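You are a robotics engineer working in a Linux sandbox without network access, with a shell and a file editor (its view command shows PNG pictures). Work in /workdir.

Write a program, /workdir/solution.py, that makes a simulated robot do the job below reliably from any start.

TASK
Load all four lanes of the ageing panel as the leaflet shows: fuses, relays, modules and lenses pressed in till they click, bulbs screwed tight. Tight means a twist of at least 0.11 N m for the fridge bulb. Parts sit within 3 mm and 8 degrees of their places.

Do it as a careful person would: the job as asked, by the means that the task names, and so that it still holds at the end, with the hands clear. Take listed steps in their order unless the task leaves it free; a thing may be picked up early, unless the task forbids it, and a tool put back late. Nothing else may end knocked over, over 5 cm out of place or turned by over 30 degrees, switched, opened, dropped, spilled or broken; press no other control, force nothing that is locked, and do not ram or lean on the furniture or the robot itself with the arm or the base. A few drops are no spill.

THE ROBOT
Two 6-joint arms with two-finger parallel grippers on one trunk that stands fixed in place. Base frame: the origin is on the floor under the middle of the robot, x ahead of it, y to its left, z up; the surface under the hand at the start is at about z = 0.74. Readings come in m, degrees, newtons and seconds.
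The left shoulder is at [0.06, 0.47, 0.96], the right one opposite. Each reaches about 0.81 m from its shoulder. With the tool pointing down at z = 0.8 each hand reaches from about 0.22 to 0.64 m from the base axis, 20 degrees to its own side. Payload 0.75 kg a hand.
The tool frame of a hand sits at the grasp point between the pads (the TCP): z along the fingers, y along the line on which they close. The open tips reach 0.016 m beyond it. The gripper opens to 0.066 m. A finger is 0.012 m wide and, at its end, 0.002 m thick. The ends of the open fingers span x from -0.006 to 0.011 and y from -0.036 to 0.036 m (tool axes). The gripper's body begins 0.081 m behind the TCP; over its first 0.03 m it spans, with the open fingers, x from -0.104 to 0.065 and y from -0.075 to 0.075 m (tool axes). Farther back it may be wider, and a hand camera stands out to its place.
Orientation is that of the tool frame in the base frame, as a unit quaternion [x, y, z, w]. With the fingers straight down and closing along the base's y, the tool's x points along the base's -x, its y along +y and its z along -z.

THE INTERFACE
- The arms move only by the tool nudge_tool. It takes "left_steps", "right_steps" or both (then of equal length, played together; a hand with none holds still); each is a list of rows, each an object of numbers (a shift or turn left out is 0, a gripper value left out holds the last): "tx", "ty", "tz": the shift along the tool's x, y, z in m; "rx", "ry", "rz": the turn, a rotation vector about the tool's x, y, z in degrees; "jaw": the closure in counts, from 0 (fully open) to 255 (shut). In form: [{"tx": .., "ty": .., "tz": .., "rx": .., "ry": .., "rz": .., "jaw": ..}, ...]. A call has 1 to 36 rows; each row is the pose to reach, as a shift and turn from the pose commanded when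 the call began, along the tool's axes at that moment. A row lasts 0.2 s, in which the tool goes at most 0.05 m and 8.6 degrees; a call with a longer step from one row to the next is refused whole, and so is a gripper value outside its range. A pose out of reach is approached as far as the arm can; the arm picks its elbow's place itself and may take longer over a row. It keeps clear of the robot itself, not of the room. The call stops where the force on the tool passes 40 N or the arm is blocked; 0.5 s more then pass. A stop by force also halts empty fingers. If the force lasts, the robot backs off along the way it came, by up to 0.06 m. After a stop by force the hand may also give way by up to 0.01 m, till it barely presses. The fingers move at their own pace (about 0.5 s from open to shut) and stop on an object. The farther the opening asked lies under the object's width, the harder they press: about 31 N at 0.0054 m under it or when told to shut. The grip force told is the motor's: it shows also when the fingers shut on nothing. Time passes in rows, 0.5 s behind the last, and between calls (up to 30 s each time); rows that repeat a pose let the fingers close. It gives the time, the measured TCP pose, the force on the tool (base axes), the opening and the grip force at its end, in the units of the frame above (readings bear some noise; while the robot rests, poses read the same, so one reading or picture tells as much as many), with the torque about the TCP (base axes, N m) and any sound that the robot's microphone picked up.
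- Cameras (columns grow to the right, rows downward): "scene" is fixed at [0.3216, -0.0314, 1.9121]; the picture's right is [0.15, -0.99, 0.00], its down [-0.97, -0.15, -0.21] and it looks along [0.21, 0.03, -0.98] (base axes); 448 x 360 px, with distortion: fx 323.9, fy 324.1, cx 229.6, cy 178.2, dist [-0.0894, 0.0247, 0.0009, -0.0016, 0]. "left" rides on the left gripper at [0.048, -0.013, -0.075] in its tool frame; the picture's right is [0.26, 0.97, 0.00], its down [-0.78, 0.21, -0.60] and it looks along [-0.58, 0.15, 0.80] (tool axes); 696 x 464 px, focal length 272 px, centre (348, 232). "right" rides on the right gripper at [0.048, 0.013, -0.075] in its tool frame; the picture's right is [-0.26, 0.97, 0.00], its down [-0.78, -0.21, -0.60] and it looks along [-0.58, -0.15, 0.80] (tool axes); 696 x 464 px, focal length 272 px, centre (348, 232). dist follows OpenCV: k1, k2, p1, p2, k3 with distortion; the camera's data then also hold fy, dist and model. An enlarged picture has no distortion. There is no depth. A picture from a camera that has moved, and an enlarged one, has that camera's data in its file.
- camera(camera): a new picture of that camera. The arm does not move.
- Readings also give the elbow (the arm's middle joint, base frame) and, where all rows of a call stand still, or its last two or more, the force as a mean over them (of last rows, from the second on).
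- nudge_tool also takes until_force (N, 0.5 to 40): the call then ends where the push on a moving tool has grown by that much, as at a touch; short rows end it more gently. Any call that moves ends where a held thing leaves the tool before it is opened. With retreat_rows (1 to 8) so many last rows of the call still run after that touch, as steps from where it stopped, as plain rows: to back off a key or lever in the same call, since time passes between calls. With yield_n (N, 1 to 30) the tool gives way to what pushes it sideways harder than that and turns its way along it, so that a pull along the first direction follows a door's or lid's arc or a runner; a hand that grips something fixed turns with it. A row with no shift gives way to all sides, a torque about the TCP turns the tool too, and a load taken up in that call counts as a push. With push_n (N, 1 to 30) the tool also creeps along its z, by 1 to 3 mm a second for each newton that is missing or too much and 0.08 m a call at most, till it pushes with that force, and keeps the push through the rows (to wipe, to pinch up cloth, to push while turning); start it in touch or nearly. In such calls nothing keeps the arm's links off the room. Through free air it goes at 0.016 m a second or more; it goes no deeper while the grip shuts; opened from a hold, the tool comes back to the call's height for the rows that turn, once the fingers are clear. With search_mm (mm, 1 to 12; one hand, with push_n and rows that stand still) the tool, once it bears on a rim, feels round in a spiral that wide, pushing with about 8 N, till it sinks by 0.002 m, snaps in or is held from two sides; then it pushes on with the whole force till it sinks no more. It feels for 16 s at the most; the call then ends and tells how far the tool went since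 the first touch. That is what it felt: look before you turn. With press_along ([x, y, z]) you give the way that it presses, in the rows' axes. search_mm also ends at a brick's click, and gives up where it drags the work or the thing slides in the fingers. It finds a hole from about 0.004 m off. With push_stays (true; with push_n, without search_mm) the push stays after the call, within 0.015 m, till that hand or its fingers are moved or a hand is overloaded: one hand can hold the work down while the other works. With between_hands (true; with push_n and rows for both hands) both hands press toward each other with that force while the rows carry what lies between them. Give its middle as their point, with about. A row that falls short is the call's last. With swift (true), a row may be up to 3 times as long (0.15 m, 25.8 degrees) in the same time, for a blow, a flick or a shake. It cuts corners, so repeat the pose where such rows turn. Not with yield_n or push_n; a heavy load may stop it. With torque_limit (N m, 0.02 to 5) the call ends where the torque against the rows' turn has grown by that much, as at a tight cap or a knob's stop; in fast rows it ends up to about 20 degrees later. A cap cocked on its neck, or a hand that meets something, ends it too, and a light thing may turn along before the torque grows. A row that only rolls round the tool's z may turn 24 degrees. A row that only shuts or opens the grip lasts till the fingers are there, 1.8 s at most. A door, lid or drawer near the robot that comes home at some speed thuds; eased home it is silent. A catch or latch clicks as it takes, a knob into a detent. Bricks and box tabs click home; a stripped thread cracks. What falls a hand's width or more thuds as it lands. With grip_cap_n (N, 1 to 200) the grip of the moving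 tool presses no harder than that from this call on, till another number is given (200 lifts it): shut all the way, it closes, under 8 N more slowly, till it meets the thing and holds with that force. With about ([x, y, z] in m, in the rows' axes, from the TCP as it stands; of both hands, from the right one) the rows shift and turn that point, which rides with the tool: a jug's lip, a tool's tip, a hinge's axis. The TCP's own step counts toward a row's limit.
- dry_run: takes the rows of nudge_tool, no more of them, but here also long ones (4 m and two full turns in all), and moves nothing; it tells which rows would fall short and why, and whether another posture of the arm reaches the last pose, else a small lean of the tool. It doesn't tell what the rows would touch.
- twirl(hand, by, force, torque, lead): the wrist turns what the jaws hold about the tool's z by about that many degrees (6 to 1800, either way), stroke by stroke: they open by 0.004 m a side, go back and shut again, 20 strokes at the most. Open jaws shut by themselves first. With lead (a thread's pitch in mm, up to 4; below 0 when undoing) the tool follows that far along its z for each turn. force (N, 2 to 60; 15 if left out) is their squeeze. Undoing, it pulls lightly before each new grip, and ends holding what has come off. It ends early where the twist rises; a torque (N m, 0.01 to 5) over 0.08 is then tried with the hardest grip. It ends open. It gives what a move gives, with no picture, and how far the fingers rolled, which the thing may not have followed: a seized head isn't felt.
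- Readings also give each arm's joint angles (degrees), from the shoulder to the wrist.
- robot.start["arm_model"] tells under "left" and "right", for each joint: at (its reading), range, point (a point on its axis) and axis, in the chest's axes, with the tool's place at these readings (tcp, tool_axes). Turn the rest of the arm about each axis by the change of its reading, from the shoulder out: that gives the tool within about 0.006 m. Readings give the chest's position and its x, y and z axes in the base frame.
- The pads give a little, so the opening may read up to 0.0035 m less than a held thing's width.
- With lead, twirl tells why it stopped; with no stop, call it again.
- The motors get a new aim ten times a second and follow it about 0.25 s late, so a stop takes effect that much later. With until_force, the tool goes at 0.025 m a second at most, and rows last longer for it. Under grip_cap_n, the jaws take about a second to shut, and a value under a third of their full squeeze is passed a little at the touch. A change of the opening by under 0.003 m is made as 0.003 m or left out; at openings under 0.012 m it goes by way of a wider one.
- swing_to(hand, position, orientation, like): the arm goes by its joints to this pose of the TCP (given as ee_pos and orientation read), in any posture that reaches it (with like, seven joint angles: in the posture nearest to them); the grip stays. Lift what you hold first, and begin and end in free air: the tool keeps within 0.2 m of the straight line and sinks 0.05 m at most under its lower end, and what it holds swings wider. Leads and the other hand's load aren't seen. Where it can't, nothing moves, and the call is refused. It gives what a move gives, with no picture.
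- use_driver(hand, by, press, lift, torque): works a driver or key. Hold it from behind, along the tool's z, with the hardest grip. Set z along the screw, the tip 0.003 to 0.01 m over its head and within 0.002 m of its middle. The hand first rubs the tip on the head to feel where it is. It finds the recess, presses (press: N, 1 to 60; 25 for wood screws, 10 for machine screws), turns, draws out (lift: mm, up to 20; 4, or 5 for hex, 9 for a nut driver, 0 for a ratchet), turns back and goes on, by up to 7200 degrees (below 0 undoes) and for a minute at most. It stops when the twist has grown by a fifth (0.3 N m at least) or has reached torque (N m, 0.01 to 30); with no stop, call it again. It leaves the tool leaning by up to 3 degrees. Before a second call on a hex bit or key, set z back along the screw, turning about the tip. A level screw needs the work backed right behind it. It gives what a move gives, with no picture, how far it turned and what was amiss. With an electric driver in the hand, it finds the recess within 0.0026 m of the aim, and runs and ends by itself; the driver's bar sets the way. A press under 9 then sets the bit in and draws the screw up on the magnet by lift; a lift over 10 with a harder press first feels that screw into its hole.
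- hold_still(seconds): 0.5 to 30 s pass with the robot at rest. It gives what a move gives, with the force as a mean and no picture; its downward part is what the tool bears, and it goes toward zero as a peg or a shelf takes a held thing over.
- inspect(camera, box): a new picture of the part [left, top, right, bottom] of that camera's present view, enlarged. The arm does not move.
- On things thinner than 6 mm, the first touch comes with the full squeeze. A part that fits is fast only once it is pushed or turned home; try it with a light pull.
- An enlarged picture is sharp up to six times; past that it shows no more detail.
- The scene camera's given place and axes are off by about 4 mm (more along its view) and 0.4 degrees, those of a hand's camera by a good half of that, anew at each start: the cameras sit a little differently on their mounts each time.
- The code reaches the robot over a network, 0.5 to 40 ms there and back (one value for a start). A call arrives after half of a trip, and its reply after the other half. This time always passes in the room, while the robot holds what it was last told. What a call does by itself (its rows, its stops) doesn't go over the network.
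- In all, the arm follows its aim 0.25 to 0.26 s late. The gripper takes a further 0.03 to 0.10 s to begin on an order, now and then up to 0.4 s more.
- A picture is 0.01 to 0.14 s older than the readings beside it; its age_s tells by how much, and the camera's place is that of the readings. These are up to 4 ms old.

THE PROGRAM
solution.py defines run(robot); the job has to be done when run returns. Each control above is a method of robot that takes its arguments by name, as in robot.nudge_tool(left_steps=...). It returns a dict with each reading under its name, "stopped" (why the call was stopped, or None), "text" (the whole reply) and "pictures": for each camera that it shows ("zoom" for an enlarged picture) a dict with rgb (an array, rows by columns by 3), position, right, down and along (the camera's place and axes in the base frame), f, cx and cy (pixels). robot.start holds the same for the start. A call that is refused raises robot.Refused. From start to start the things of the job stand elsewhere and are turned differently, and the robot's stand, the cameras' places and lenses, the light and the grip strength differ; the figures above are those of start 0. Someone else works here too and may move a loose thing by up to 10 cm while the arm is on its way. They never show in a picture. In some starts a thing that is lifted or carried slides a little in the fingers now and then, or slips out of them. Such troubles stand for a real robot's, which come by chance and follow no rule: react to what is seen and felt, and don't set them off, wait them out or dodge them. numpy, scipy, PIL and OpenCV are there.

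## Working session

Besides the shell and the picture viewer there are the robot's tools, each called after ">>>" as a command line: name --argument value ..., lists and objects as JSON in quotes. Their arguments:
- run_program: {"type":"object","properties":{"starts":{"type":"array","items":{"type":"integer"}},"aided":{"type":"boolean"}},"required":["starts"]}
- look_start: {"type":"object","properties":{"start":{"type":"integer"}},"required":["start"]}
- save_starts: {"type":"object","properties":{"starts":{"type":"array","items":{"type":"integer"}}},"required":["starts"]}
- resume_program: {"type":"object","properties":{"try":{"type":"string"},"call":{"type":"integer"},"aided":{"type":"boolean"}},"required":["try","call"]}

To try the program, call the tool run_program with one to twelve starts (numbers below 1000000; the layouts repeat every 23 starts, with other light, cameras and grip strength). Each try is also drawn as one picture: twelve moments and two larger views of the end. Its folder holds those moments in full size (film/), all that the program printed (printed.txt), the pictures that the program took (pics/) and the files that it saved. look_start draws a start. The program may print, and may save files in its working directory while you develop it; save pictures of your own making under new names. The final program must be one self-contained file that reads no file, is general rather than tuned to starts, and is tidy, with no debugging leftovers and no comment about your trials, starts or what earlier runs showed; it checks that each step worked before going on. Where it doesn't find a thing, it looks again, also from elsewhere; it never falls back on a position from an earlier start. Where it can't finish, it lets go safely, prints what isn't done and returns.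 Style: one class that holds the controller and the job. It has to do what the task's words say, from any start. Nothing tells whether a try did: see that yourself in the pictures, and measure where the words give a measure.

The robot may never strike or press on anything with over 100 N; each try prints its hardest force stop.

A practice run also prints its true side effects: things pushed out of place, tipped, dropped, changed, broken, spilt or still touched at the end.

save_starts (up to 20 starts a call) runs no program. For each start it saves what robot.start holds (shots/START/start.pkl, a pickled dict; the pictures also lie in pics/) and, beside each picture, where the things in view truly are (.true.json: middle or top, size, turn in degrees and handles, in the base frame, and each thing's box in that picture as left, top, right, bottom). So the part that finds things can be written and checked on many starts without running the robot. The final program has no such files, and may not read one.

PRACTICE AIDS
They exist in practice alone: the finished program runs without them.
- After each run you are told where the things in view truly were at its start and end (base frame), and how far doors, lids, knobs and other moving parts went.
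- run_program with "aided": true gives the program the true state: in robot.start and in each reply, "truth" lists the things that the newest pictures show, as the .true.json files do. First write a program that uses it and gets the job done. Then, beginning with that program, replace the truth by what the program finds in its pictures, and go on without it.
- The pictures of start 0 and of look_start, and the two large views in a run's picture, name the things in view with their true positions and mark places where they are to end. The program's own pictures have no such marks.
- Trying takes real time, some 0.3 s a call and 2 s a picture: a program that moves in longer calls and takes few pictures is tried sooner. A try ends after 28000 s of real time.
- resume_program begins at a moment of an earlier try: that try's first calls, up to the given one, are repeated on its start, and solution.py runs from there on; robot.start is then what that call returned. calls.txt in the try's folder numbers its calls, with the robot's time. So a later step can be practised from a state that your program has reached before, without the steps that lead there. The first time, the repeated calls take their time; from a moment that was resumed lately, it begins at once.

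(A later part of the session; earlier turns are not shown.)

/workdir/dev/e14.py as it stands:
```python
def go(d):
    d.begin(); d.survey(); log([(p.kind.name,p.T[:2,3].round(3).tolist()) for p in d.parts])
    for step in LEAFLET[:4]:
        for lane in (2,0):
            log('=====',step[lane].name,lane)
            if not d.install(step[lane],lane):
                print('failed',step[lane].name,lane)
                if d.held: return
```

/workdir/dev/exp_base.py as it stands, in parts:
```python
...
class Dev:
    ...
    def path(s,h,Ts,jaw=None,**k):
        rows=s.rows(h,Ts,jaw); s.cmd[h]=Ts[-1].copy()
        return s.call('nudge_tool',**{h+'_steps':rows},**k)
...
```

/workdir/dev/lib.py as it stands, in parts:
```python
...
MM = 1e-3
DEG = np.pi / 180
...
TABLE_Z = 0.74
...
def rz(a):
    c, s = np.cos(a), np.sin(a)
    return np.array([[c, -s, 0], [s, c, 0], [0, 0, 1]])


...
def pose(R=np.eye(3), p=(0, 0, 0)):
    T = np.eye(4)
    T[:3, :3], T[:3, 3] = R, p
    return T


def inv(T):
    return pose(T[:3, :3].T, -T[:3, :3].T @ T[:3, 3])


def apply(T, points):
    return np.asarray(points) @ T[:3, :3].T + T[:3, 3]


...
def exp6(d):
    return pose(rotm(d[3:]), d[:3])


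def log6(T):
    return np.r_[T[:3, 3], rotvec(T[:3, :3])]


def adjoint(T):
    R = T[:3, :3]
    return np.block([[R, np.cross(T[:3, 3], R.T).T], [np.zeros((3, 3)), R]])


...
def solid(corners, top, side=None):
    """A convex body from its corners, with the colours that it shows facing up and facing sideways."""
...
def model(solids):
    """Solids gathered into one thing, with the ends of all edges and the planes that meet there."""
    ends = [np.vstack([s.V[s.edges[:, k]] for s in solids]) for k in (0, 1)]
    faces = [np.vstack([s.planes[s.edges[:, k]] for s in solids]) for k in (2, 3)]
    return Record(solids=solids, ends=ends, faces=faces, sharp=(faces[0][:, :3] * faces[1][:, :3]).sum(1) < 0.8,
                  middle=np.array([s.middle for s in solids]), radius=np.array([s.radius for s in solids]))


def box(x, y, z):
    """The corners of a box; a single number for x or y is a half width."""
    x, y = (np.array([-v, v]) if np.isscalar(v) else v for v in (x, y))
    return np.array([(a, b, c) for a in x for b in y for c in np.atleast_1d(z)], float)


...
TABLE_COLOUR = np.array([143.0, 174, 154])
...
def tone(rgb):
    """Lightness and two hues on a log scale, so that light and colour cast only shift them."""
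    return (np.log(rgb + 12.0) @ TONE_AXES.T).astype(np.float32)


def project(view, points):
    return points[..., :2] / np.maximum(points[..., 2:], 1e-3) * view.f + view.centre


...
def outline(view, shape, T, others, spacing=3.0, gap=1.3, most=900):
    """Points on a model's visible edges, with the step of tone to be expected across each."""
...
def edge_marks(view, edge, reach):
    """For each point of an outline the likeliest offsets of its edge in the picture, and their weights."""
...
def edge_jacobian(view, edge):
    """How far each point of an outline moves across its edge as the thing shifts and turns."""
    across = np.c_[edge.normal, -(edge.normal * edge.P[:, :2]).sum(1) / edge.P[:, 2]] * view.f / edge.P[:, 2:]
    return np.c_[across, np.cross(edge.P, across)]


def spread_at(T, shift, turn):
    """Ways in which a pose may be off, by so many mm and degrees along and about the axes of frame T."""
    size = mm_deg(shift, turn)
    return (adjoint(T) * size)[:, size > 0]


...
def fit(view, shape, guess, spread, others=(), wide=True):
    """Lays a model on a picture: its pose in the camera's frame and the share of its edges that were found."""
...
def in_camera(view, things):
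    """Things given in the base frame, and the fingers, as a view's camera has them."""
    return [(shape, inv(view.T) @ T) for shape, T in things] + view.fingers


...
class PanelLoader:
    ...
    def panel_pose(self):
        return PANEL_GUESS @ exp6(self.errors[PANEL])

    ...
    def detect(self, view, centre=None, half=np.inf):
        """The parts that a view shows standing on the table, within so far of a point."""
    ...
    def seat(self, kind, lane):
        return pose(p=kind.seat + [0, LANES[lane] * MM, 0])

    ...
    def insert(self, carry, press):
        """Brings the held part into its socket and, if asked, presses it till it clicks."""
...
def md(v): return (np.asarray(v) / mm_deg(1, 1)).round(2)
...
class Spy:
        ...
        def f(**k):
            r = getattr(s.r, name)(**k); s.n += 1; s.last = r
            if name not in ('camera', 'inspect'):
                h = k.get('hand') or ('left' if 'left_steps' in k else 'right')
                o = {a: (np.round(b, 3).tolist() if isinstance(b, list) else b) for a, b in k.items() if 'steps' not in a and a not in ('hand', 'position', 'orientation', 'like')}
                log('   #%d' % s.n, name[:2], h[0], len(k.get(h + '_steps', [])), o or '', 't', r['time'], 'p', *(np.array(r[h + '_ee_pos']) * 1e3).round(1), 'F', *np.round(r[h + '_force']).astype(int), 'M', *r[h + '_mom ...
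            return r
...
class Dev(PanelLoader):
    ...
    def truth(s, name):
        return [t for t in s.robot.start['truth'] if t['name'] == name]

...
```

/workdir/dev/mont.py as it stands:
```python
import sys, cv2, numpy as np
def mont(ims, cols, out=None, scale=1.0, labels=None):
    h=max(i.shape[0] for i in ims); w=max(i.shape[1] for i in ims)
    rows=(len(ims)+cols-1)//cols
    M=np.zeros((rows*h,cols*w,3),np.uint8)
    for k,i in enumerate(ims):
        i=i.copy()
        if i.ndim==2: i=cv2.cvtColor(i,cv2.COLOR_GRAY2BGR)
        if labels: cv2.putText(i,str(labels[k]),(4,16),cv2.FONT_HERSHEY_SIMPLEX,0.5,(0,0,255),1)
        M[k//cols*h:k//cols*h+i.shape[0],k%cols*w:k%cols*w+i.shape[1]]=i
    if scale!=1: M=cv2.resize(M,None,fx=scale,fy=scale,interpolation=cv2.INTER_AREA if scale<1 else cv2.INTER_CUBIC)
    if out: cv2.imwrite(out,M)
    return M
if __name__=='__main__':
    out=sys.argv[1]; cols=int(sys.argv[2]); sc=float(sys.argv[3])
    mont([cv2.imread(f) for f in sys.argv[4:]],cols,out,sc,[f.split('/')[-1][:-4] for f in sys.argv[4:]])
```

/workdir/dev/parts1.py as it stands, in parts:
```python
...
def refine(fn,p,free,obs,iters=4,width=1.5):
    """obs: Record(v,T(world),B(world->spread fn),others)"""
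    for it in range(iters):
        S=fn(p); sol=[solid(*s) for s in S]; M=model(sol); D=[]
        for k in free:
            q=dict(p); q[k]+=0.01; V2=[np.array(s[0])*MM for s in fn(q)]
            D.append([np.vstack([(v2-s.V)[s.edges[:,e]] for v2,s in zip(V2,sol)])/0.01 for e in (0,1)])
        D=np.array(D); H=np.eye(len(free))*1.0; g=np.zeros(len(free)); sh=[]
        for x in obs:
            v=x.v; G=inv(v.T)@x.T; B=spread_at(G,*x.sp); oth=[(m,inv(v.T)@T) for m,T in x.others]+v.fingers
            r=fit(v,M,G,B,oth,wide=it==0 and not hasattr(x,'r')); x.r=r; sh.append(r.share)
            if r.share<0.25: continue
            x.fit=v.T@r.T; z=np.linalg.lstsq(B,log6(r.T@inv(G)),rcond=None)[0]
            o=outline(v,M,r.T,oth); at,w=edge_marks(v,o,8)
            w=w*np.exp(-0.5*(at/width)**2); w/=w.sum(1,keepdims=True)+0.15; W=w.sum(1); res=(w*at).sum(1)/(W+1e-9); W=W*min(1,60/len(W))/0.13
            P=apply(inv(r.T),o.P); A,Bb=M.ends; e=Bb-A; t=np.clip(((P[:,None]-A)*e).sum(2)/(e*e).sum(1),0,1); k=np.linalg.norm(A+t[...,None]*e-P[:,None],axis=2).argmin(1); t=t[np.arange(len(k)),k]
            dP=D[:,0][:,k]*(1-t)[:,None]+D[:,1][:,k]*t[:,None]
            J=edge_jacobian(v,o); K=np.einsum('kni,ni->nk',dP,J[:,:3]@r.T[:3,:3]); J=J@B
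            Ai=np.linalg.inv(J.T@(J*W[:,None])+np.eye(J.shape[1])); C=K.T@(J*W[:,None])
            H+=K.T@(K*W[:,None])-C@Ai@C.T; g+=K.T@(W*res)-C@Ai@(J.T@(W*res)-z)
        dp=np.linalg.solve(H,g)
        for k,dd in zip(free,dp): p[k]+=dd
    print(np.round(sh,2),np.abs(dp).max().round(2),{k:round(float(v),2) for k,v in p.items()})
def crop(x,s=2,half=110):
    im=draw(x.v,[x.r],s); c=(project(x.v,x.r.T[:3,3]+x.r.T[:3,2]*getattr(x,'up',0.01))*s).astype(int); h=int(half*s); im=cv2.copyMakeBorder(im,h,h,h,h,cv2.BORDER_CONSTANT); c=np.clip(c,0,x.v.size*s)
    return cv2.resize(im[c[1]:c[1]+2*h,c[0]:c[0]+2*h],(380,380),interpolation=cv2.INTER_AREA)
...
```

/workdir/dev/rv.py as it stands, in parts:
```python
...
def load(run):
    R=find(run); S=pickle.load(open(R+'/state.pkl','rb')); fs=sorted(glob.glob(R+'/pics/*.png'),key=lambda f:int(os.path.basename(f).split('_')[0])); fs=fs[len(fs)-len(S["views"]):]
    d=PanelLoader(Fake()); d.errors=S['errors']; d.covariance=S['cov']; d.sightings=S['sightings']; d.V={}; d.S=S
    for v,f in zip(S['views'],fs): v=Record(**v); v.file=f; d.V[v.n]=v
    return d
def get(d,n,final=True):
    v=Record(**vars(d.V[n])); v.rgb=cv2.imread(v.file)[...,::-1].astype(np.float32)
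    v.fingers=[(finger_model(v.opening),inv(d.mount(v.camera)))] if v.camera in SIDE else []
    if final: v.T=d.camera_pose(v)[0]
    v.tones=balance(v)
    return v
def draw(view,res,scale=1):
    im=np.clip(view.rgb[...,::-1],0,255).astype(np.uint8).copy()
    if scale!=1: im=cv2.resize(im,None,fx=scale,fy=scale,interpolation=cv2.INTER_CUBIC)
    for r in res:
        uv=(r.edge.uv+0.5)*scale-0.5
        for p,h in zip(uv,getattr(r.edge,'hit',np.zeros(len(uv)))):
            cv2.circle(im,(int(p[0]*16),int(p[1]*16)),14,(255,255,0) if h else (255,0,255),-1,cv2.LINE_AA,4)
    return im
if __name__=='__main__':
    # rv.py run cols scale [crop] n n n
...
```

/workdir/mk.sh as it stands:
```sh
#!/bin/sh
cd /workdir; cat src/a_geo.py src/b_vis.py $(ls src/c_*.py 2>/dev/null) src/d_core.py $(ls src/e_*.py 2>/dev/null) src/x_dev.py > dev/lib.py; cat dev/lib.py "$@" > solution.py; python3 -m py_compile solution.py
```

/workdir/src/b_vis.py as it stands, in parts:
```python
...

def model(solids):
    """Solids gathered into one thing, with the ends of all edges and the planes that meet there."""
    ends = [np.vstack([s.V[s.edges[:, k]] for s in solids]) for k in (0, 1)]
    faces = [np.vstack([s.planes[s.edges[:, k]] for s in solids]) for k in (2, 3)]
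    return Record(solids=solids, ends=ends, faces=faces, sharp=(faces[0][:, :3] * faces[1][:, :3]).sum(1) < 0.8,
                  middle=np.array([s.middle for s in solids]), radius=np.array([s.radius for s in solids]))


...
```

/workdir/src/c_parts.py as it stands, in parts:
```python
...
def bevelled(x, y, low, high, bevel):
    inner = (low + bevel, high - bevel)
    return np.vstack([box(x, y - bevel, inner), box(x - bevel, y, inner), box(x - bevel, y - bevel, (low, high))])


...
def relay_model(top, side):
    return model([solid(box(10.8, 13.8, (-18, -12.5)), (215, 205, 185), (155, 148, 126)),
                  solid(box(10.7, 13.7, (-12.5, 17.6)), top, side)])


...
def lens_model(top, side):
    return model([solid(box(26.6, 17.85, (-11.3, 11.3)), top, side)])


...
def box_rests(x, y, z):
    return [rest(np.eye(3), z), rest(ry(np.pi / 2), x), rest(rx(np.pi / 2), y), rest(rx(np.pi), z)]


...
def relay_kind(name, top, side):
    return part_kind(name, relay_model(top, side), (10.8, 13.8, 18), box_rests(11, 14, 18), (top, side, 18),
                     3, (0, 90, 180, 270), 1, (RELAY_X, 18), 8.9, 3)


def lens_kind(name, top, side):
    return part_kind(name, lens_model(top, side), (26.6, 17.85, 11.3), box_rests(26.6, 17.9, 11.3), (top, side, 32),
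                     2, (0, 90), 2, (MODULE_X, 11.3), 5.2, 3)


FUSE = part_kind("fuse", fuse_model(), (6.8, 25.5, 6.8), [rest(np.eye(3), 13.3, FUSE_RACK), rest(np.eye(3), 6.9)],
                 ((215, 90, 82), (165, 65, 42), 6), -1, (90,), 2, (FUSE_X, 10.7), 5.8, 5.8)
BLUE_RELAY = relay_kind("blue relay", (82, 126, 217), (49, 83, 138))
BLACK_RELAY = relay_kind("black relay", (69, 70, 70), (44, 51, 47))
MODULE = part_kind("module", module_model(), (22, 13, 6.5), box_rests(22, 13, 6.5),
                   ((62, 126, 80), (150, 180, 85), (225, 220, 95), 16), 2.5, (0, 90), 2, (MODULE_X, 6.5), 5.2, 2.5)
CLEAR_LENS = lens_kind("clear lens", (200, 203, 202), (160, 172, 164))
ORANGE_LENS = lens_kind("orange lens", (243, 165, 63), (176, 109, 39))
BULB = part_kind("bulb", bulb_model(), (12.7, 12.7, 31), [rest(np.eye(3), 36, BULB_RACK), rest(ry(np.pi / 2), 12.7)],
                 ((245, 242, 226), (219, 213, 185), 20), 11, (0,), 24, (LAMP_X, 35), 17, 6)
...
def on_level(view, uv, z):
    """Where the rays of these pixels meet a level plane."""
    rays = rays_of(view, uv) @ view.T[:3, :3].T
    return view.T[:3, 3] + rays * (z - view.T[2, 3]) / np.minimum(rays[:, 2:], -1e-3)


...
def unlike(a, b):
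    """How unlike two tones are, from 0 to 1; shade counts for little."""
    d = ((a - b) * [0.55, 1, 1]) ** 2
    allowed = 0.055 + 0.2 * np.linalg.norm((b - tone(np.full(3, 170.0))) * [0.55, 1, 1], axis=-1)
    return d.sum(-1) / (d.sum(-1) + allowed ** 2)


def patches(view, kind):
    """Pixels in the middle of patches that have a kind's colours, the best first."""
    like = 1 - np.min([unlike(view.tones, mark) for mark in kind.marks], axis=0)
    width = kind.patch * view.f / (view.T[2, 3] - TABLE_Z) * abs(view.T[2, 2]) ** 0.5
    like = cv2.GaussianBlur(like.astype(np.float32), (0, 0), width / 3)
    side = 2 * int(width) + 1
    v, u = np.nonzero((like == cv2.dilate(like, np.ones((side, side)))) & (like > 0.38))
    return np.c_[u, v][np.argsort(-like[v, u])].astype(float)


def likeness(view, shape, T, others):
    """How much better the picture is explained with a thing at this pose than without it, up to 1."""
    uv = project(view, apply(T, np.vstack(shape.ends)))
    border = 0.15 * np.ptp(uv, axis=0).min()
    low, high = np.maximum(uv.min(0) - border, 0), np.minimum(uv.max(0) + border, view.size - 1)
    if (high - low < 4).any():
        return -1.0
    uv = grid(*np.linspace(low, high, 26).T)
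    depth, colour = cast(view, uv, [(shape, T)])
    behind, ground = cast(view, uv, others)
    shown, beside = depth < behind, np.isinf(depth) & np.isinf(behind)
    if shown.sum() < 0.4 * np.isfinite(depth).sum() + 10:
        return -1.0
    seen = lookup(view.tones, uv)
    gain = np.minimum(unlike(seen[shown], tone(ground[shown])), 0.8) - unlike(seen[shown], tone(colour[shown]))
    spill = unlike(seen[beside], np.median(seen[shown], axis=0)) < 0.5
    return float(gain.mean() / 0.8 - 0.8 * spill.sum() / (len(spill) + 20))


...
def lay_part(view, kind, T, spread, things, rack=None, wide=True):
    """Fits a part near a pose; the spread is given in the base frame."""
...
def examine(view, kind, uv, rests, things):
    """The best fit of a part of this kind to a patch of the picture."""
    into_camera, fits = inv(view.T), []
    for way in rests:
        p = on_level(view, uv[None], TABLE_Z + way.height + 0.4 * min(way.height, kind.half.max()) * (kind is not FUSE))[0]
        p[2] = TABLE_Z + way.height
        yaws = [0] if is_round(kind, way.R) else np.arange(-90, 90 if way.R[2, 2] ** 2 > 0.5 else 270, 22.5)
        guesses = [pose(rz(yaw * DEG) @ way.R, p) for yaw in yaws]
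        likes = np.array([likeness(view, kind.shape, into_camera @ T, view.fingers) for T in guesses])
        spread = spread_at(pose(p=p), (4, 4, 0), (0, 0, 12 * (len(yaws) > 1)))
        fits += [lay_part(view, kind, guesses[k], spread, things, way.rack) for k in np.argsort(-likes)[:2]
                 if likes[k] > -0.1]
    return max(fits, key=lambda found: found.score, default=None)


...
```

View /workdir/v/a.png

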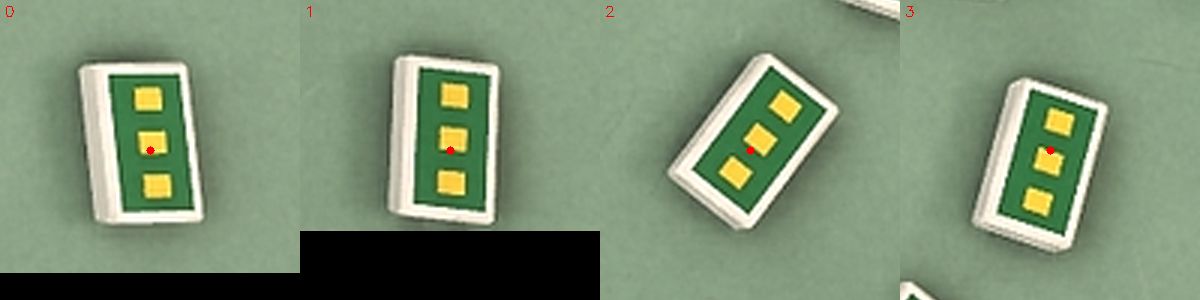

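```bash
cd /workdir; python3 - <<'E'
s=open('src/c_parts.py').read()
s=s.replace('''    spill = unlike(seen[beside], np.median(seen[shown], axis=0)) < 0.5
''','''    spill = unlike(seen[beside], np.median(seen[shown], axis=0)) < np.minimum(unlike(seen[beside], tone(TABLE_COLOUR)), 0.5)
''')
open('src/c_parts.py','w').write(s)
E
./mk.sh dev/e14.py; cat > dev/det3.py <<'E'
import sys; sys.path.insert(0,'/workdir/dev')
from rv import *
NAMES={'banded fuse':FUSE,'blue relay':BLUE_RELAY,'black relay':BLACK_RELAY,'chip module':MODULE,'clear lens':CLEAR_LENS,'orange lens':ORANGE_LENS,'fridge bulb':BULB}
for R in sorted(glob.glob('/workdir/runs/021_*'))[int(sys.argv[1])::2]:
    d=load(R); truth=[]; fits=[]
    for n,v in d.V.items():
        if v.tag!='tile': continue
        for t in v.truth:
            if t['name'] in NAMES and not any(np.allclose(t['centre'],u['centre'],atol=0.003) for u in truth): truth.append(t)
        fits+=d.detect(get(d,n))
    out=[]
    for t in truth:
        s=[f.score for f in fits if f.kind is NAMES[t['name']] and np.linalg.norm(f.T[:2,3]-t['centre'][:2])<0.012]
        out.append((round(max(s,default=0),2),t['name']))
    false=[(round(f.score,2),f.kind.name,f.T[:2,3].round(2).tolist()) for f in fits if not any(f.kind is NAMES[t['name']] and np.linalg.norm(f.T[:2,3]-t['centre'][:2])<0.012 for t in truth)]
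    print(R[-8:],len(truth),'low',[(float(a),b) for a,b in sorted(out)[:4]],'\n    false',[(float(a),b,c) for a,b,c in sorted(false)[::-1][:4]],flush=True)
E
(python3 dev/det3.py 0 > /tmp/a0 2>&1 &  python3 dev/det3.py 1 > /tmp/a1 2>&1; wait); cat /tmp/a0 /tmp/a1
```

```text
start101 16 low [(1.16, 'chip module'), (1.23, 'chip module'), (1.24, 'banded fuse'), (1.25, 'chip module')] 
    false [(1.81, 'bulb', [0.62, 0.17]), (1.77, 'bulb', [0.63, 0.23]), (1.76, 'bulb', [0.62, 0.17]), (1.73, 'bulb', [0.63, 0.35])]
start103 18 low [(1.1, 'black relay'), (1.17, 'blue relay'), (1.22, 'blue relay'), (1.29, 'chip module')] 
    false [(1.91, 'bulb', [0.65, 0.19]), (1.88, 'bulb', [0.65, 0.19]), (1.88, 'bulb', [0.65, 0.19]), (1.88, 'bulb', [0.64, 0.13])]
start105 16 low [(0.0, 'chip module'), (1.21, 'banded fuse'), (1.29, 'banded fuse'), (1.29, 'banded fuse')] 
    false [(1.81, 'bulb', [0.64, 0.18]), (1.8, 'bulb', [0.64, 0.35]), (1.8, 'bulb', [0.64, 0.29]), (1.79, 'bulb', [0.64, 0.24])]
_start32 16 low [(0.0, 'blue relay'), (0.0, 'chip module'), (0.0, 'chip module'), (1.07, 'banded fuse')] 
    false [(1.67, 'bulb', [0.62, 0.17]), (1.66, 'bulb', [0.62, 0.17]), (1.66, 'bulb', [0.62, 0.17]), (1.64, 'bulb', [0.62, 0.17])]
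start102 16 low [(1.21, 'chip module'), (1.24, 'chip module'), (1.25, 'banded fuse'), (1.3, 'banded fuse')] 
    false [(1.88, 'bulb', [0.66, 0.12]), (1.88, 'bulb', [0.65, 0.18]), (1.88, 'bulb', [0.64, 0.24]), (1.88, 'bulb', [0.63, 0.29])]
start104 17 low [(1.19, 'chip module'), (1.19, 'chip module'), (1.21, 'chip module'), (1.21, 'chip module')] 
    false [(1.89, 'bulb', [0.65, 0.22]), (1.88, 'bulb', [0.65, 0.22]), (1.86, 'bulb', [0.67, 0.17]), (1.86, 'bulb', [0.65, 0.22])]
start106 16 low [(0.0, 'banded fuse'), (0.0, 'blue relay'), (0.0, 'chip module'), (0.0, 'chip module')] 
    false [(1.79, 'bulb', [0.66, 0.15]), (1.71, 'bulb', [0.66, 0.15]), (1.69, 'bulb', [0.66, 0.15]), (1.52, 'bulb', [0.66, 0.33])]
_start37 16 low [(0.0, 'banded fuse'), (0.0, 'banded fuse'), (0.0, 'banded fuse'), (0.0, 'banded fuse')] 
    false [(1.66, 'bulb', [0.66, 0.14]), (1.64, 'bulb', [0.66, 0.2]), (1.62, 'bulb', [0.66, 0.14]), (1.58, 'bulb', [0.66, 0.14])]
```

```bash
cd /workdir; cat > dev/sh1.py <<'E'
import sys; sys.path.insert(0,'/workdir/dev')
from rv import *
def views(d,ns):
    out=[]
    for n in ns:
        v=get(d,n); P=inv(v.T)@d.panel_pose()
        f=fit(v,d.panel_shape,P,spread_at(P@pose(p=apply(inv(P),[0,0,0.1])),0.7,0.3),[(m,inv(v.T)@T) for m,T in d.oth]+v.fingers)
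        v.T=d.panel_pose()@inv(f.T); out.append(v); print('panel',n,round(f.share,2),md(log6(f.T@inv(P))))
    return out
def joint(fn,p,free,vs,T,others,sp,iters=5,width=2):
    """one pose and one shape for all views"""
    for it in range(iters):
        S=fn(p); sol=[solid(*s) for s in S]; M=model(sol); D=[]
        for k in free:
            q=dict(p); q[k]+=0.01; V2=[np.array(s[0])*MM for s in fn(q)]
            D.append([np.vstack([(v2-s.V)[s.edges[:,e]] for v2,s in zip(V2,sol)])/0.01 for e in (0,1)])
        D=np.array(D); B=spread_at(T,*sp); n=len(free)+B.shape[1]; H=np.eye(n); g=np.zeros(n); sh=[]
        for v in vs:
            G=inv(v.T)@T; o=outline(v,M,G,in_camera(v,others)); at,w=edge_marks(v,o,8)
            o.hit=(w*(np.abs(at)<1.2)).max(1)>0.25; v.r=Record(edge=o); sh.append(o.hit.mean())
            w=w*np.exp(-0.5*(at/width)**2); w/=w.sum(1,keepdims=True)+0.15; W=w.sum(1); res=(w*at).sum(1)/(W+1e-9); W=W*min(1,100/len(W))/0.13
            P=apply(inv(G),o.P); A,Bb=M.ends; e=Bb-A; t=np.clip(((P[:,None]-A)*e).sum(2)/(e*e).sum(1),0,1); k=np.linalg.norm(A+t[...,None]*e-P[:,None],axis=2).argmin(1); t=t[np.arange(len(k)),k]
            dP=D[:,0][:,k]*(1-t)[:,None]+D[:,1][:,k]*t[:,None]
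            J=edge_jacobian(v,o); K=np.c_[np.einsum('kni,ni->nk',dP,J[:,:3]@G[:3,:3]),J@adjoint(inv(v.T))@B]
            H+=K.T@(K*W[:,None]); g+=K.T@(W*res)
        dp=np.linalg.solve(H,g)
        for k,dd in zip(free,dp): p[k]+=dd
        T=exp6(B@dp[len(free):])@T
    print(np.round(sh,2),{k:round(float(v),2) for k,v in p.items()}); return T
def relay(p,top=(69,70,70),side=(44,51,47)):
    x,y,b=p['x'],p['y'],p['b']
    return [(box(p['fx'],p['fy'],(-18,p['fh'])),(215,205,185),(155,148,126)),(np.vstack([box(x,y-b,(p['fh'],p['h']-b)),box(x-b,y,(p['fh'],p['h']-b)),box(x-b,y-b,p['h'])]),top,side)]
def lens(p):
    return [(box(p['x'],p['y'],(-11.3,p['h'])),(200,203,202),(160,172,164))]
if __name__=='__main__':
    d=load(30); P=d.panel_pose(); R=P@d.seat(BLACK_RELAY,2); L=P@d.seat(CLEAR_LENS,2)
    d.oth=[(BLACK_RELAY.shape,R),(CLEAR_LENS.shape,L),(FUSE.shape,P@d.seat(FUSE,2))]; ims=[]
    vs=views(d,(4,7,10,13)); p=dict(x=11,y=14,b=1,h=18,fx=11,fy=14,fh=-13); T=R
    for w in (5,3,1.5): T=joint(relay,p,['x','y','b','h'],vs,T,[(d.panel_shape,P)],((0.5,0.5,0),(1,1,1)),width=w)
    print(md(log6(inv(R)@T))); ims+=[draw(v,[v.r],1)[50:430,150:540] for v in vs]
    vs=views(d,(16,19,22,25)); p=dict(x=26.8,y=17.9,h=11.4); T=L
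    for w in (5,3,1.5): T=joint(lens,p,list(p),vs,T,[(d.panel_shape,P)],((0.5,0.5,0.3),(1,1,1)),width=w)
    print(md(log6(inv(L)@T))); ims+=[draw(v,[v.r],1)[0:380,150:540] for v in vs]
    mont(ims,4,'/workdir/v/a.png')
E
python3 dev/sh1.py
```

```text
panel 4 0.85 [ 0.4   0.18  0.11  0.28 -0.11 -0.13]
panel 7 0.84 [-0.23  0.53  0.08  0.24  0.12 -0.09]
panel 10 0.69 [-0.58 -0.57 -0.04 -0.1   0.09  0.01]
panel 13 0.77 [ 0.39  0.14  0.11  0.14 -0.03  0.34]
[0.54 0.26 0.21 0.48] {'x': 10.69, 'y': 13.87, 'b': 1.13, 'h': 18.12, 'fx': 11.0, 'fy': 14.0, 'fh': -13.0}
[0.51 0.36 0.35 0.54] {'x': 10.84, 'y': 13.99, 'b': 1.49, 'h': 18.17, 'fx': 11.0, 'fy': 14.0, 'fh': -13.0}
[0.81 0.37 0.56 0.68] {'x': 10.99, 'y': 13.97, 'b': 1.59, 'h': 18.26, 'fx': 11.0, 'fy': 14.0, 'fh': -13.0}
[-0.65 -0.1  -0.1  -0.47 -2.04 -0.41]
panel 16 0.81 [-0.13  0.6  -0.24  0.06 -0.14 -0.11]
panel 19 0.71 [-0.62  0.97 -0.14  0.34  0.22  0.02]
panel 22 0.63 [-0.61 -0.41  0.15 -0.08  0.21 -0.03]
panel 25 0.57 [ 0.28  0.35 -0.16  0.04  0.12 -0.01]
[0.82 0.9  0.77 0.55] {'x': 27.18, 'y': 18.25, 'h': 11.26}
[0.82 0.84 0.85 0.59] {'x': 27.18, 'y': 18.24, 'h': 11.31}
[0.82 0.8  0.9  0.71] {'x': 27.19, 'y': 18.24, 'h': 11.34}
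[-0.07 -0.04  0.22  0.29  0.4  -0.43]
```

View /workdir/v/a.png

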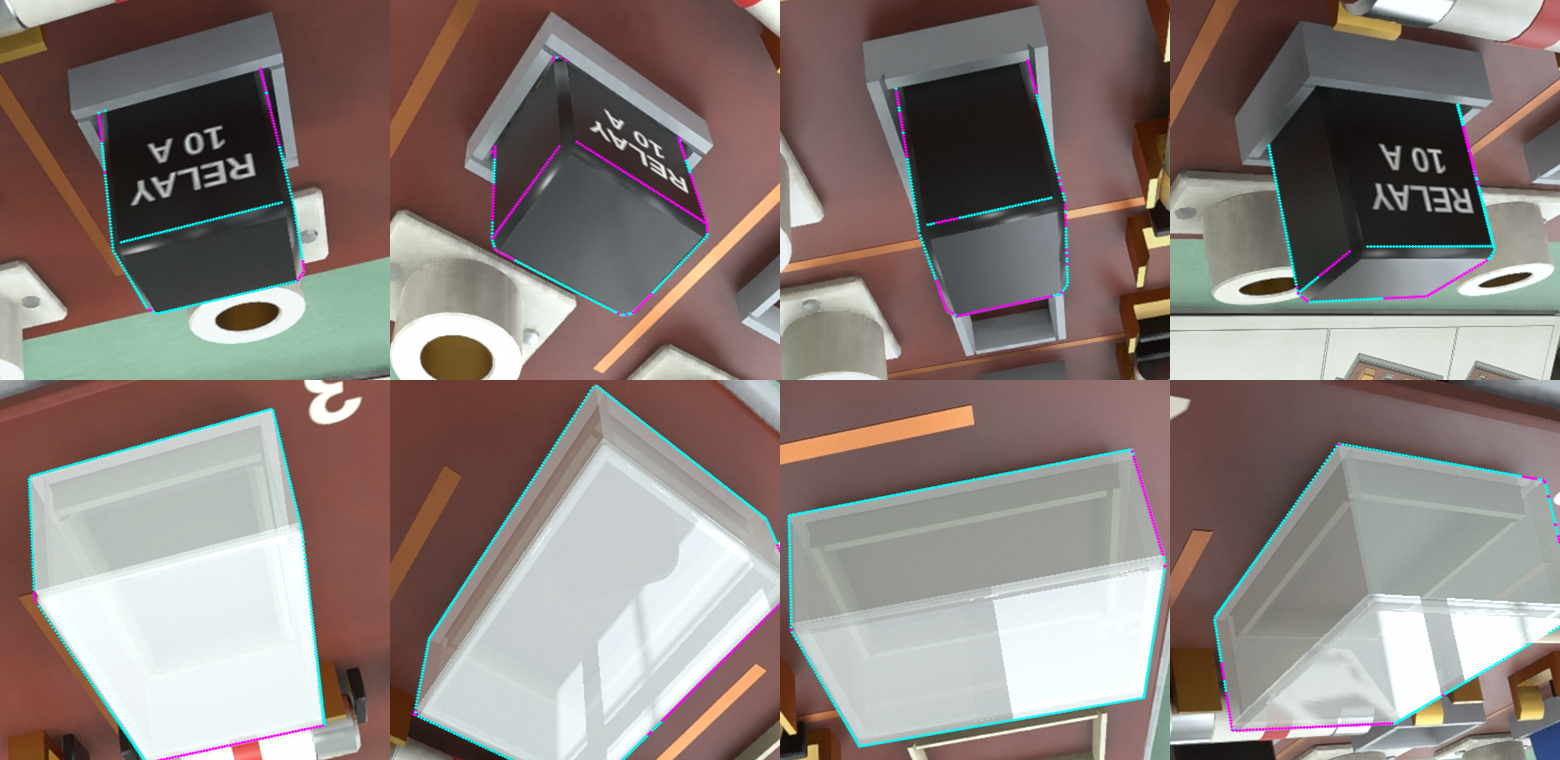

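```bash
cd /workdir; cat > dev/sh2.py <<'E'
from parts1 import *
def relay(p,top=(69,70,70),side=(44,51,47)):
    x,y,b=p['x'],p['y'],p['b']; c=p['c']; fx,fy=p['fx'],p['fy']
    return [(np.vstack([box(fx,fy-c,(0,p['fh'])),box(fx-c,fy,(0,p['fh']))]),(215,205,185),(155,148,126)),(np.vstack([box(x,y-b,(p['fh'],p['h']-b)),box(x-b,y,(p['fh'],p['h']-b)),box(x-b,y-b,p['h'])]),side,side)]
d=load(20); ims=[]
def O(ns,p,yaw,sp=((2,2,1),(0,0,2)),others=()): return [Record(v=get(d,n),T=pose(rz(yaw*DEG),p),sp=sp,others=others) for n in ns]
def rep(obs,half=70):
    for x in obs: print('   ',x.v.n,x.v.f,md(log6(inv(x.T)@x.fit)) if hasattr(x,'fit') else None); x.up=0.018
    ims.extend(crop(x,half=half) for x in obs[:4])
p=dict(x=11,y=14,b=1.5,h=36,fx=11,fy=14,fh=5,c=0.6)
obs=O((58,60,62),(0.471,0.197,0.74),-19)
for w in (3,1.5): refine(lambda p:relay(p,side=(49,83,138)),p,['fx','fy','fh','b'],obs,3,w)
rep(obs,60)
obs=O((64,66,68),(0.361,0.069,0.74),4)
for w in (3,1.5): refine(relay,p,['fx','fy','fh','b'],obs,3,w)
rep(obs,60)
mont(ims,3,'/workdir/v/a.png',1.3)
E
cd dev; python3 sh2.py; cd ..; cat > dev/t11.py <<'E'
import sys; sys.path.insert(0,'/workdir/dev')
from rv import *
ims=[];lab=[]
for s,names in (('37',['banded fuse']),('32',['chip module','blue relay']),('106',['chip module','banded fuse','blue relay']),('105',['chip module'])):
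    d=load('21:'+s); truth=[]
    for n,v in d.V.items():
        if v.tag=='tile':
            for t in v.truth:
                if t['name'] in names and not any(np.allclose(t['centre'],u['centre'],atol=0.003) for u in truth): truth.append(t)
    for t in truth:
        best=max((v for v in d.V.values() if v.tag=='tile'),key=lambda v:np.min(np.r_[project(v,apply(inv(v.T),t['centre'])),v.size-project(v,apply(inv(v.T),t['centre']))]))
        v=get(d,best.n); fs=[f for f in d.detect(v,np.array(t['centre']),0.02) if f.kind.name in t['name']]
        if not fs:
            u=project(v,apply(inv(v.T),t['centre'])).astype(int); im=cv2.copyMakeBorder(draw(v,[],2),130,130,130,130,cv2.BORDER_CONSTANT); ims.append(im[u[1]*2:u[1]*2+260,u[0]*2:u[0]*2+260]); lab.append(s+t['name'][:5]+str(v.n))
mont(ims,6,'/workdir/v/b.png',1,lab)
E
python3 dev/t11.py
```

```text
[0.8  0.79 0.72] 0.21 {'x': 11.0, 'y': 14.0, 'b': 1.44, 'h': 36.0, 'fx': 11.17, 'fy': 14.23, 'fh': 6.92, 'c': 0.6}
[0.8  0.81 0.74] 0.05 {'x': 11.0, 'y': 14.0, 'b': 1.39, 'h': 36.0, 'fx': 11.0, 'fy': 14.14, 'fh': 6.6, 'c': 0.6}
    58 272.3 [-0.92 -0.71  0.21  0.   -0.    0.2 ]
    60 272.3 [-0.27 -1.3   0.18 -0.   -0.    0.03]
    62 272.3 [-0.65  0.01  0.17  0.   -0.   -0.03]
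[0.79 0.71 0.83] 0.08 {'x': 11.0, 'y': 14.0, 'b': 1.14, 'h': 36.0, 'fx': 11.25, 'fy': 14.12, 'fh': 6.64, 'c': 0.6}
[0.83 0.71 0.84] 0.03 {'x': 11.0, 'y': 14.0, 'b': 1.03, 'h': 36.0, 'fx': 11.06, 'fy': 14.04, 'fh': 6.14, 'c': 0.6}
    64 272.3 [-0.64  0.04 -1.94  0.   -0.   -1.  ]
    66 272.3 [-0.45 -1.55 -2.14 -0.   -0.   -0.72]
    68 272.3 [ 0.03  0.54 -1.6   0.   -0.   -1.06]
```

View /workdir/v/a.png

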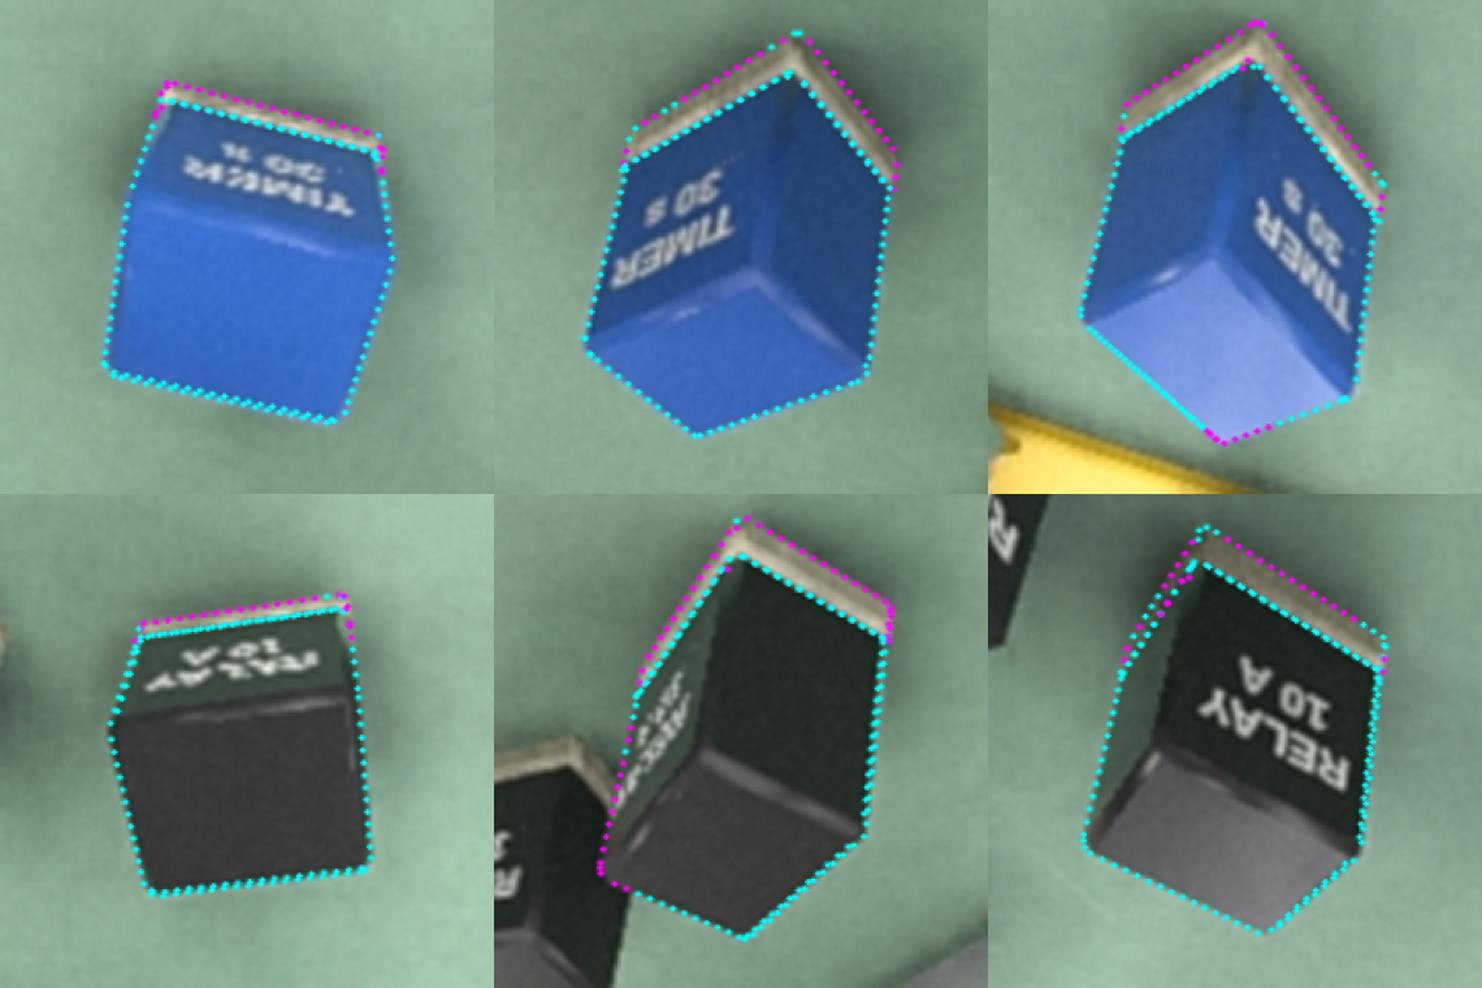

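View /workdir/v/b.png

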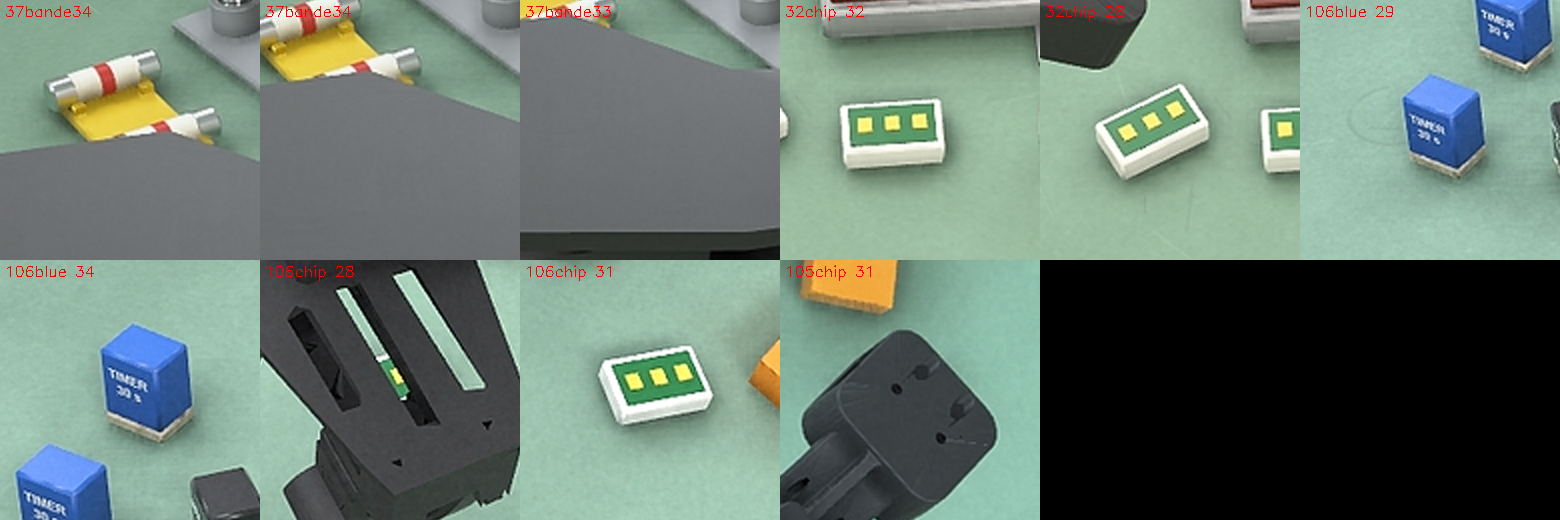

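```bash
cd /workdir; python3 - <<'E'
s=open('src/c_parts.py').read()
s=s.replace('''    return model([solid(box(10.8, 13.8, (-18, -12.5)), (215, 205, 185), (155, 148, 126)),
                  solid(box(10.7, 13.7, (-12.5, 17.6)), top, side)])''','''    return model([solid(bevelled(11, 14, -18, -10.8, 0.8), (215, 205, 185), (165, 155, 132)),
                  solid(bevelled(11.02, 14.02, -12.9, 18, 1.4), top, side)], creases=False)''')
s=s.replace("solid(box(26.6, 17.85, (-11.3, 11.3)), top, side)","solid(box(27.18, 18.22, (-11.3, 11.3)), top, side)")
s=s.replace("(10.8, 13.8, 18), box_rests","(11, 14, 18), box_rests").replace("(26.6, 17.85, 11.3), box_rests(26.6, 17.9, 11.3)","(27.2, 18.2, 11.3), box_rests(27.2, 18.2, 11.3)")
open('src/c_parts.py','w').write(s)
s=open('src/b_vis.py').read()
s=s.replace('''def model(solids):''','''def model(solids, creases=True):''')
s=s.replace('''    return Record(solids=solids, ends=ends, faces=faces, sharp=(faces[0][:, :3] * faces[1][:, :3]).sum(1) < 0.8,
                  middle=np.array([s.middle for s in solids]), radius=np.array([s.radius for s in solids]))''','''    sharp = creases & ((faces[0][:, :3] * faces[1][:, :3]).sum(1) < 0.8)
    return Record(solids=solids, ends=ends, faces=faces, sharp=sharp, middle=np.array([s.middle for s in solids]),
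                  radius=np.array([s.radius for s in solids]))''')
open('src/b_vis.py','w').write(s)
E
./mk.sh dev/e14.py; cat > dev/t11.py <<'E'
import sys; sys.path.insert(0,'/workdir/dev')
from rv import *
for s,n,kind in (('32',32,MODULE),('106',29,BLUE_RELAY),('106',31,MODULE)):
    d=load('21:'+s); v=get(d,n); fixed=[(d.panel_shape,d.panel_pose())]
    like=1-np.min([unlike(v.tones,m) for m in kind.marks],axis=0)
    for t in v.truth or d.V[n].truth:
        if kind.name not in t['name']: continue
        uv=project(v,apply(inv(v.T),t['centre']))
        if (uv<30).any() or (uv>v.size-30).any(): continue
        ps=patches(v,kind); near=[(i,p) for i,p in enumerate(ps) if np.linalg.norm(p-uv)<30]
        T=pose(rz((t['yaw']+90)*DEG),t['centre'])
        f=lay_part(v,kind,T,spread_at(T,(4,4,0),(0,0,5)),fixed)
        print(s,t['centre'],'patches',len(ps),near,'direct %.2f %.2f'%(f.share,f.like),md(log6(inv(T)@f.T))[:3])
        for i,p in near[:1]:
            way=kind.rests[0]; q=on_level(v,p[None],TABLE_Z+way.height+0.4*min(way.height,kind.half.max()))[0]; q[2]=TABLE_Z+way.height
            print('    ',((q-f.T[:3,3])*1e3).round(1),[round(likeness(v,kind.shape,inv(v.T)@pose(rz(y*DEG),q),[]),2) for y in np.arange(-90,90,22.5)])
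        u=uv.astype(int); print('    tone',v.tones[u[1],u[0]],kind.marks[:2].round(2).tolist(), 'table',np.median(v.rgb.reshape(-1,3),0))
E
python3 dev/t11.py
```

```text
32 [0.455, -0.312, 0.746] patches 3 [(2, array([147., 118.]))] direct 0.86 0.31 [-8.79  0.21 -0.  ]
     [4.8 2.1 0.5] [-0.53, -0.51, -0.4, -0.31, -0.13, -0.32, -0.4, -0.48]
    tone [ 2.871 -0.32   0.084] [[2.75, -0.4399999976158142, 0.07999999821186066], [2.9800000190734863, -0.11999999731779099, 0.47999998927116394]] table [150. 178. 152.]
32 [0.384, -0.304, 0.746] patches 3 [] direct 0.89 0.26 [-6.78  5.13  0.  ]
    tone [ 2.924 -0.259  0.036] [[2.75, -0.4399999976158142, 0.07999999821186066], [2.9800000190734863, -0.11999999731779099, 0.47999998927116394]] table [150. 178. 152.]
32 [0.483, -0.406, 0.746] patches 3 [(1, array([190., 210.]))] direct 0.92 0.32 [-8.82 -0.38  0.  ]
     [6.5 0.5 0.5] [-0.45, -0.47, -0.34, -0.24, -0.06, -0.27, -0.38, -0.51]
    tone [ 2.817 -0.336  0.157] [[2.75, -0.4399999976158142, 0.07999999821186066], [2.9800000190734863, -0.11999999731779099, 0.47999998927116394]] table [150. 178. 152.]
106 [0.358, 0.17, 0.758] patches 2 [(1, array([235., 105.]))] direct 0.86 0.57 [ 6.53 -1.88  0.  ]
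     [  2.  -10.1   0. ] [0.22, 0.19, 0.19, 0.24, 0.27, 0.22, 0.18, 0.2]
    tone [ 2.807 -0.212 -0.41 ] [[2.9800000190734863, -0.27000001072883606, -0.5600000023841858], [2.740000009536743, -0.3100000023841858, -0.5400000214576721]] table [119. 123. 120.]
106 [0.412, 0.229, 0.758] patches 2 [(0, array([267.,  48.]))] direct 0.85 0.65 [ 7.71 -1.36 -0.  ]
     [ 2.1 -2.2  0. ] [0.47, 0.46, 0.48, 0.42, 0.51, 0.51, 0.49, 0.5]
    tone [ 2.749 -0.242 -0.475] [[2.9800000190734863, -0.27000001072883606, -0.5600000023841858], [2.740000009536743, -0.3100000023841858, -0.5400000214576721]] table [119. 123. 120.]
106 [0.514, -0.443, 0.746] patches 5 [(1, array([118.,  89.]))] direct 0.87 0.44 [3.62 1.42 0.  ]
     [0.7 1.4 0.5] [-0.28, -0.23, -0.28, -0.26, 0.27, -0.29, -0.32, -0.33]
    tone [ 2.715 -0.47   0.112] [[2.75, -0.4399999976158142, 0.07999999821186066], [2.9800000190734863, -0.11999999731779099, 0.47999998927116394]] table [160. 199. 177.]
106 [0.493, -0.533, 0.746] patches 5 [(0, array([157., 174.]))] direct 0.95 0.44 [2.88 3.06 0.  ]
     [2.5 1.3 0.5] [-0.37, -0.3, -0.28, -0.27, -0.23, -0.32, -0.35, -0.41]
    tone [ 2.712 -0.532  0.054] [[2.75, -0.4399999976158142, 0.07999999821186066], [2.9800000190734863, -0.11999999731779099, 0.47999998927116394]] table [160. 199. 177.]
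```

```bash
cd /workdir; python3 - <<'E'
s=open('src/c_parts.py').read()
s=s.replace("(like > 0.38))","(like > 0.3))").replace("(225, 220, 95), 16)","(225, 220, 95), 14)")
s=s.replace('''                 if likes[k] > -0.1]''','''                 if likes[k] > (-0.45 if kind is MODULE else -0.1)]''')
open('src/c_parts.py','w').write(s)
s=open('dev/det3.py').read()
s=s.replace("0.012","0.016").replace("for f in fits if not any","for f in fits if not (f.kind is BULB and f.T[0,3]>0.6 and f.T[1,3]>0.08) and not any").replace("d=load(R);","d=load(R); t0=time.time();").replace("len(truth),'low'","len(truth),round(time.time()-t0),'low'").replace("[:4]],'\\n","[:6]],'\\n")
open('dev/det3.py','w').write(s)
E
./mk.sh dev/e14.py; (python3 dev/det3.py 0 > /tmp/a0 2>&1 &  python3 dev/det3.py 1 > /tmp/a1 2>&1; wait); cat /tmp/a0 /tmp/a1
```

```text
start101 16 21 low [(1.16, 'chip module'), (1.23, 'chip module'), (1.24, 'banded fuse'), (1.26, 'banded fuse'), (1.26, 'chip module'), (1.31, 'blue relay')] 
    false []
start103 18 19 low [(1.26, 'blue relay'), (1.29, 'chip module'), (1.34, 'banded fuse'), (1.34, 'black relay'), (1.37, 'banded fuse'), (1.39, 'banded fuse')] 
    false []
start105 16 20 low [(0.0, 'chip module'), (1.21, 'banded fuse'), (1.29, 'banded fuse'), (1.29, 'banded fuse'), (1.3, 'black relay'), (1.35, 'banded fuse')] 
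    false [(0.95, 'black relay', [0.32, -0.44]), (0.93, 'black relay', [0.32, -0.44])]
_start32 16 18 low [(1.07, 'banded fuse'), (1.13, 'black relay'), (1.14, 'chip module'), (1.16, 'chip module'), (1.23, 'banded fuse'), (1.24, 'chip module')] 
    false []
start102 16 20 low [(1.2, 'chip module'), (1.24, 'chip module'), (1.25, 'banded fuse'), (1.3, 'banded fuse'), (1.33, 'banded fuse'), (1.36, 'black relay')] 
    false []
start104 17 20 low [(1.19, 'chip module'), (1.19, 'chip module'), (1.21, 'chip module'), (1.22, 'chip module'), (1.25, 'banded fuse'), (1.25, 'black relay')] 
    false []
start106 16 25 low [(0.0, 'blue relay'), (0.0, 'chip module'), (0.97, 'banded fuse'), (1.15, 'chip module'), (1.17, 'banded fuse'), (1.22, 'clear lens')] 
    false []
_start37 16 14 low [(0.0, 'banded fuse'), (0.0, 'banded fuse'), (0.0, 'banded fuse'), (0.0, 'black relay'), (0.0, 'black relay'), (0.0, 'blue relay')] 
    false []
```

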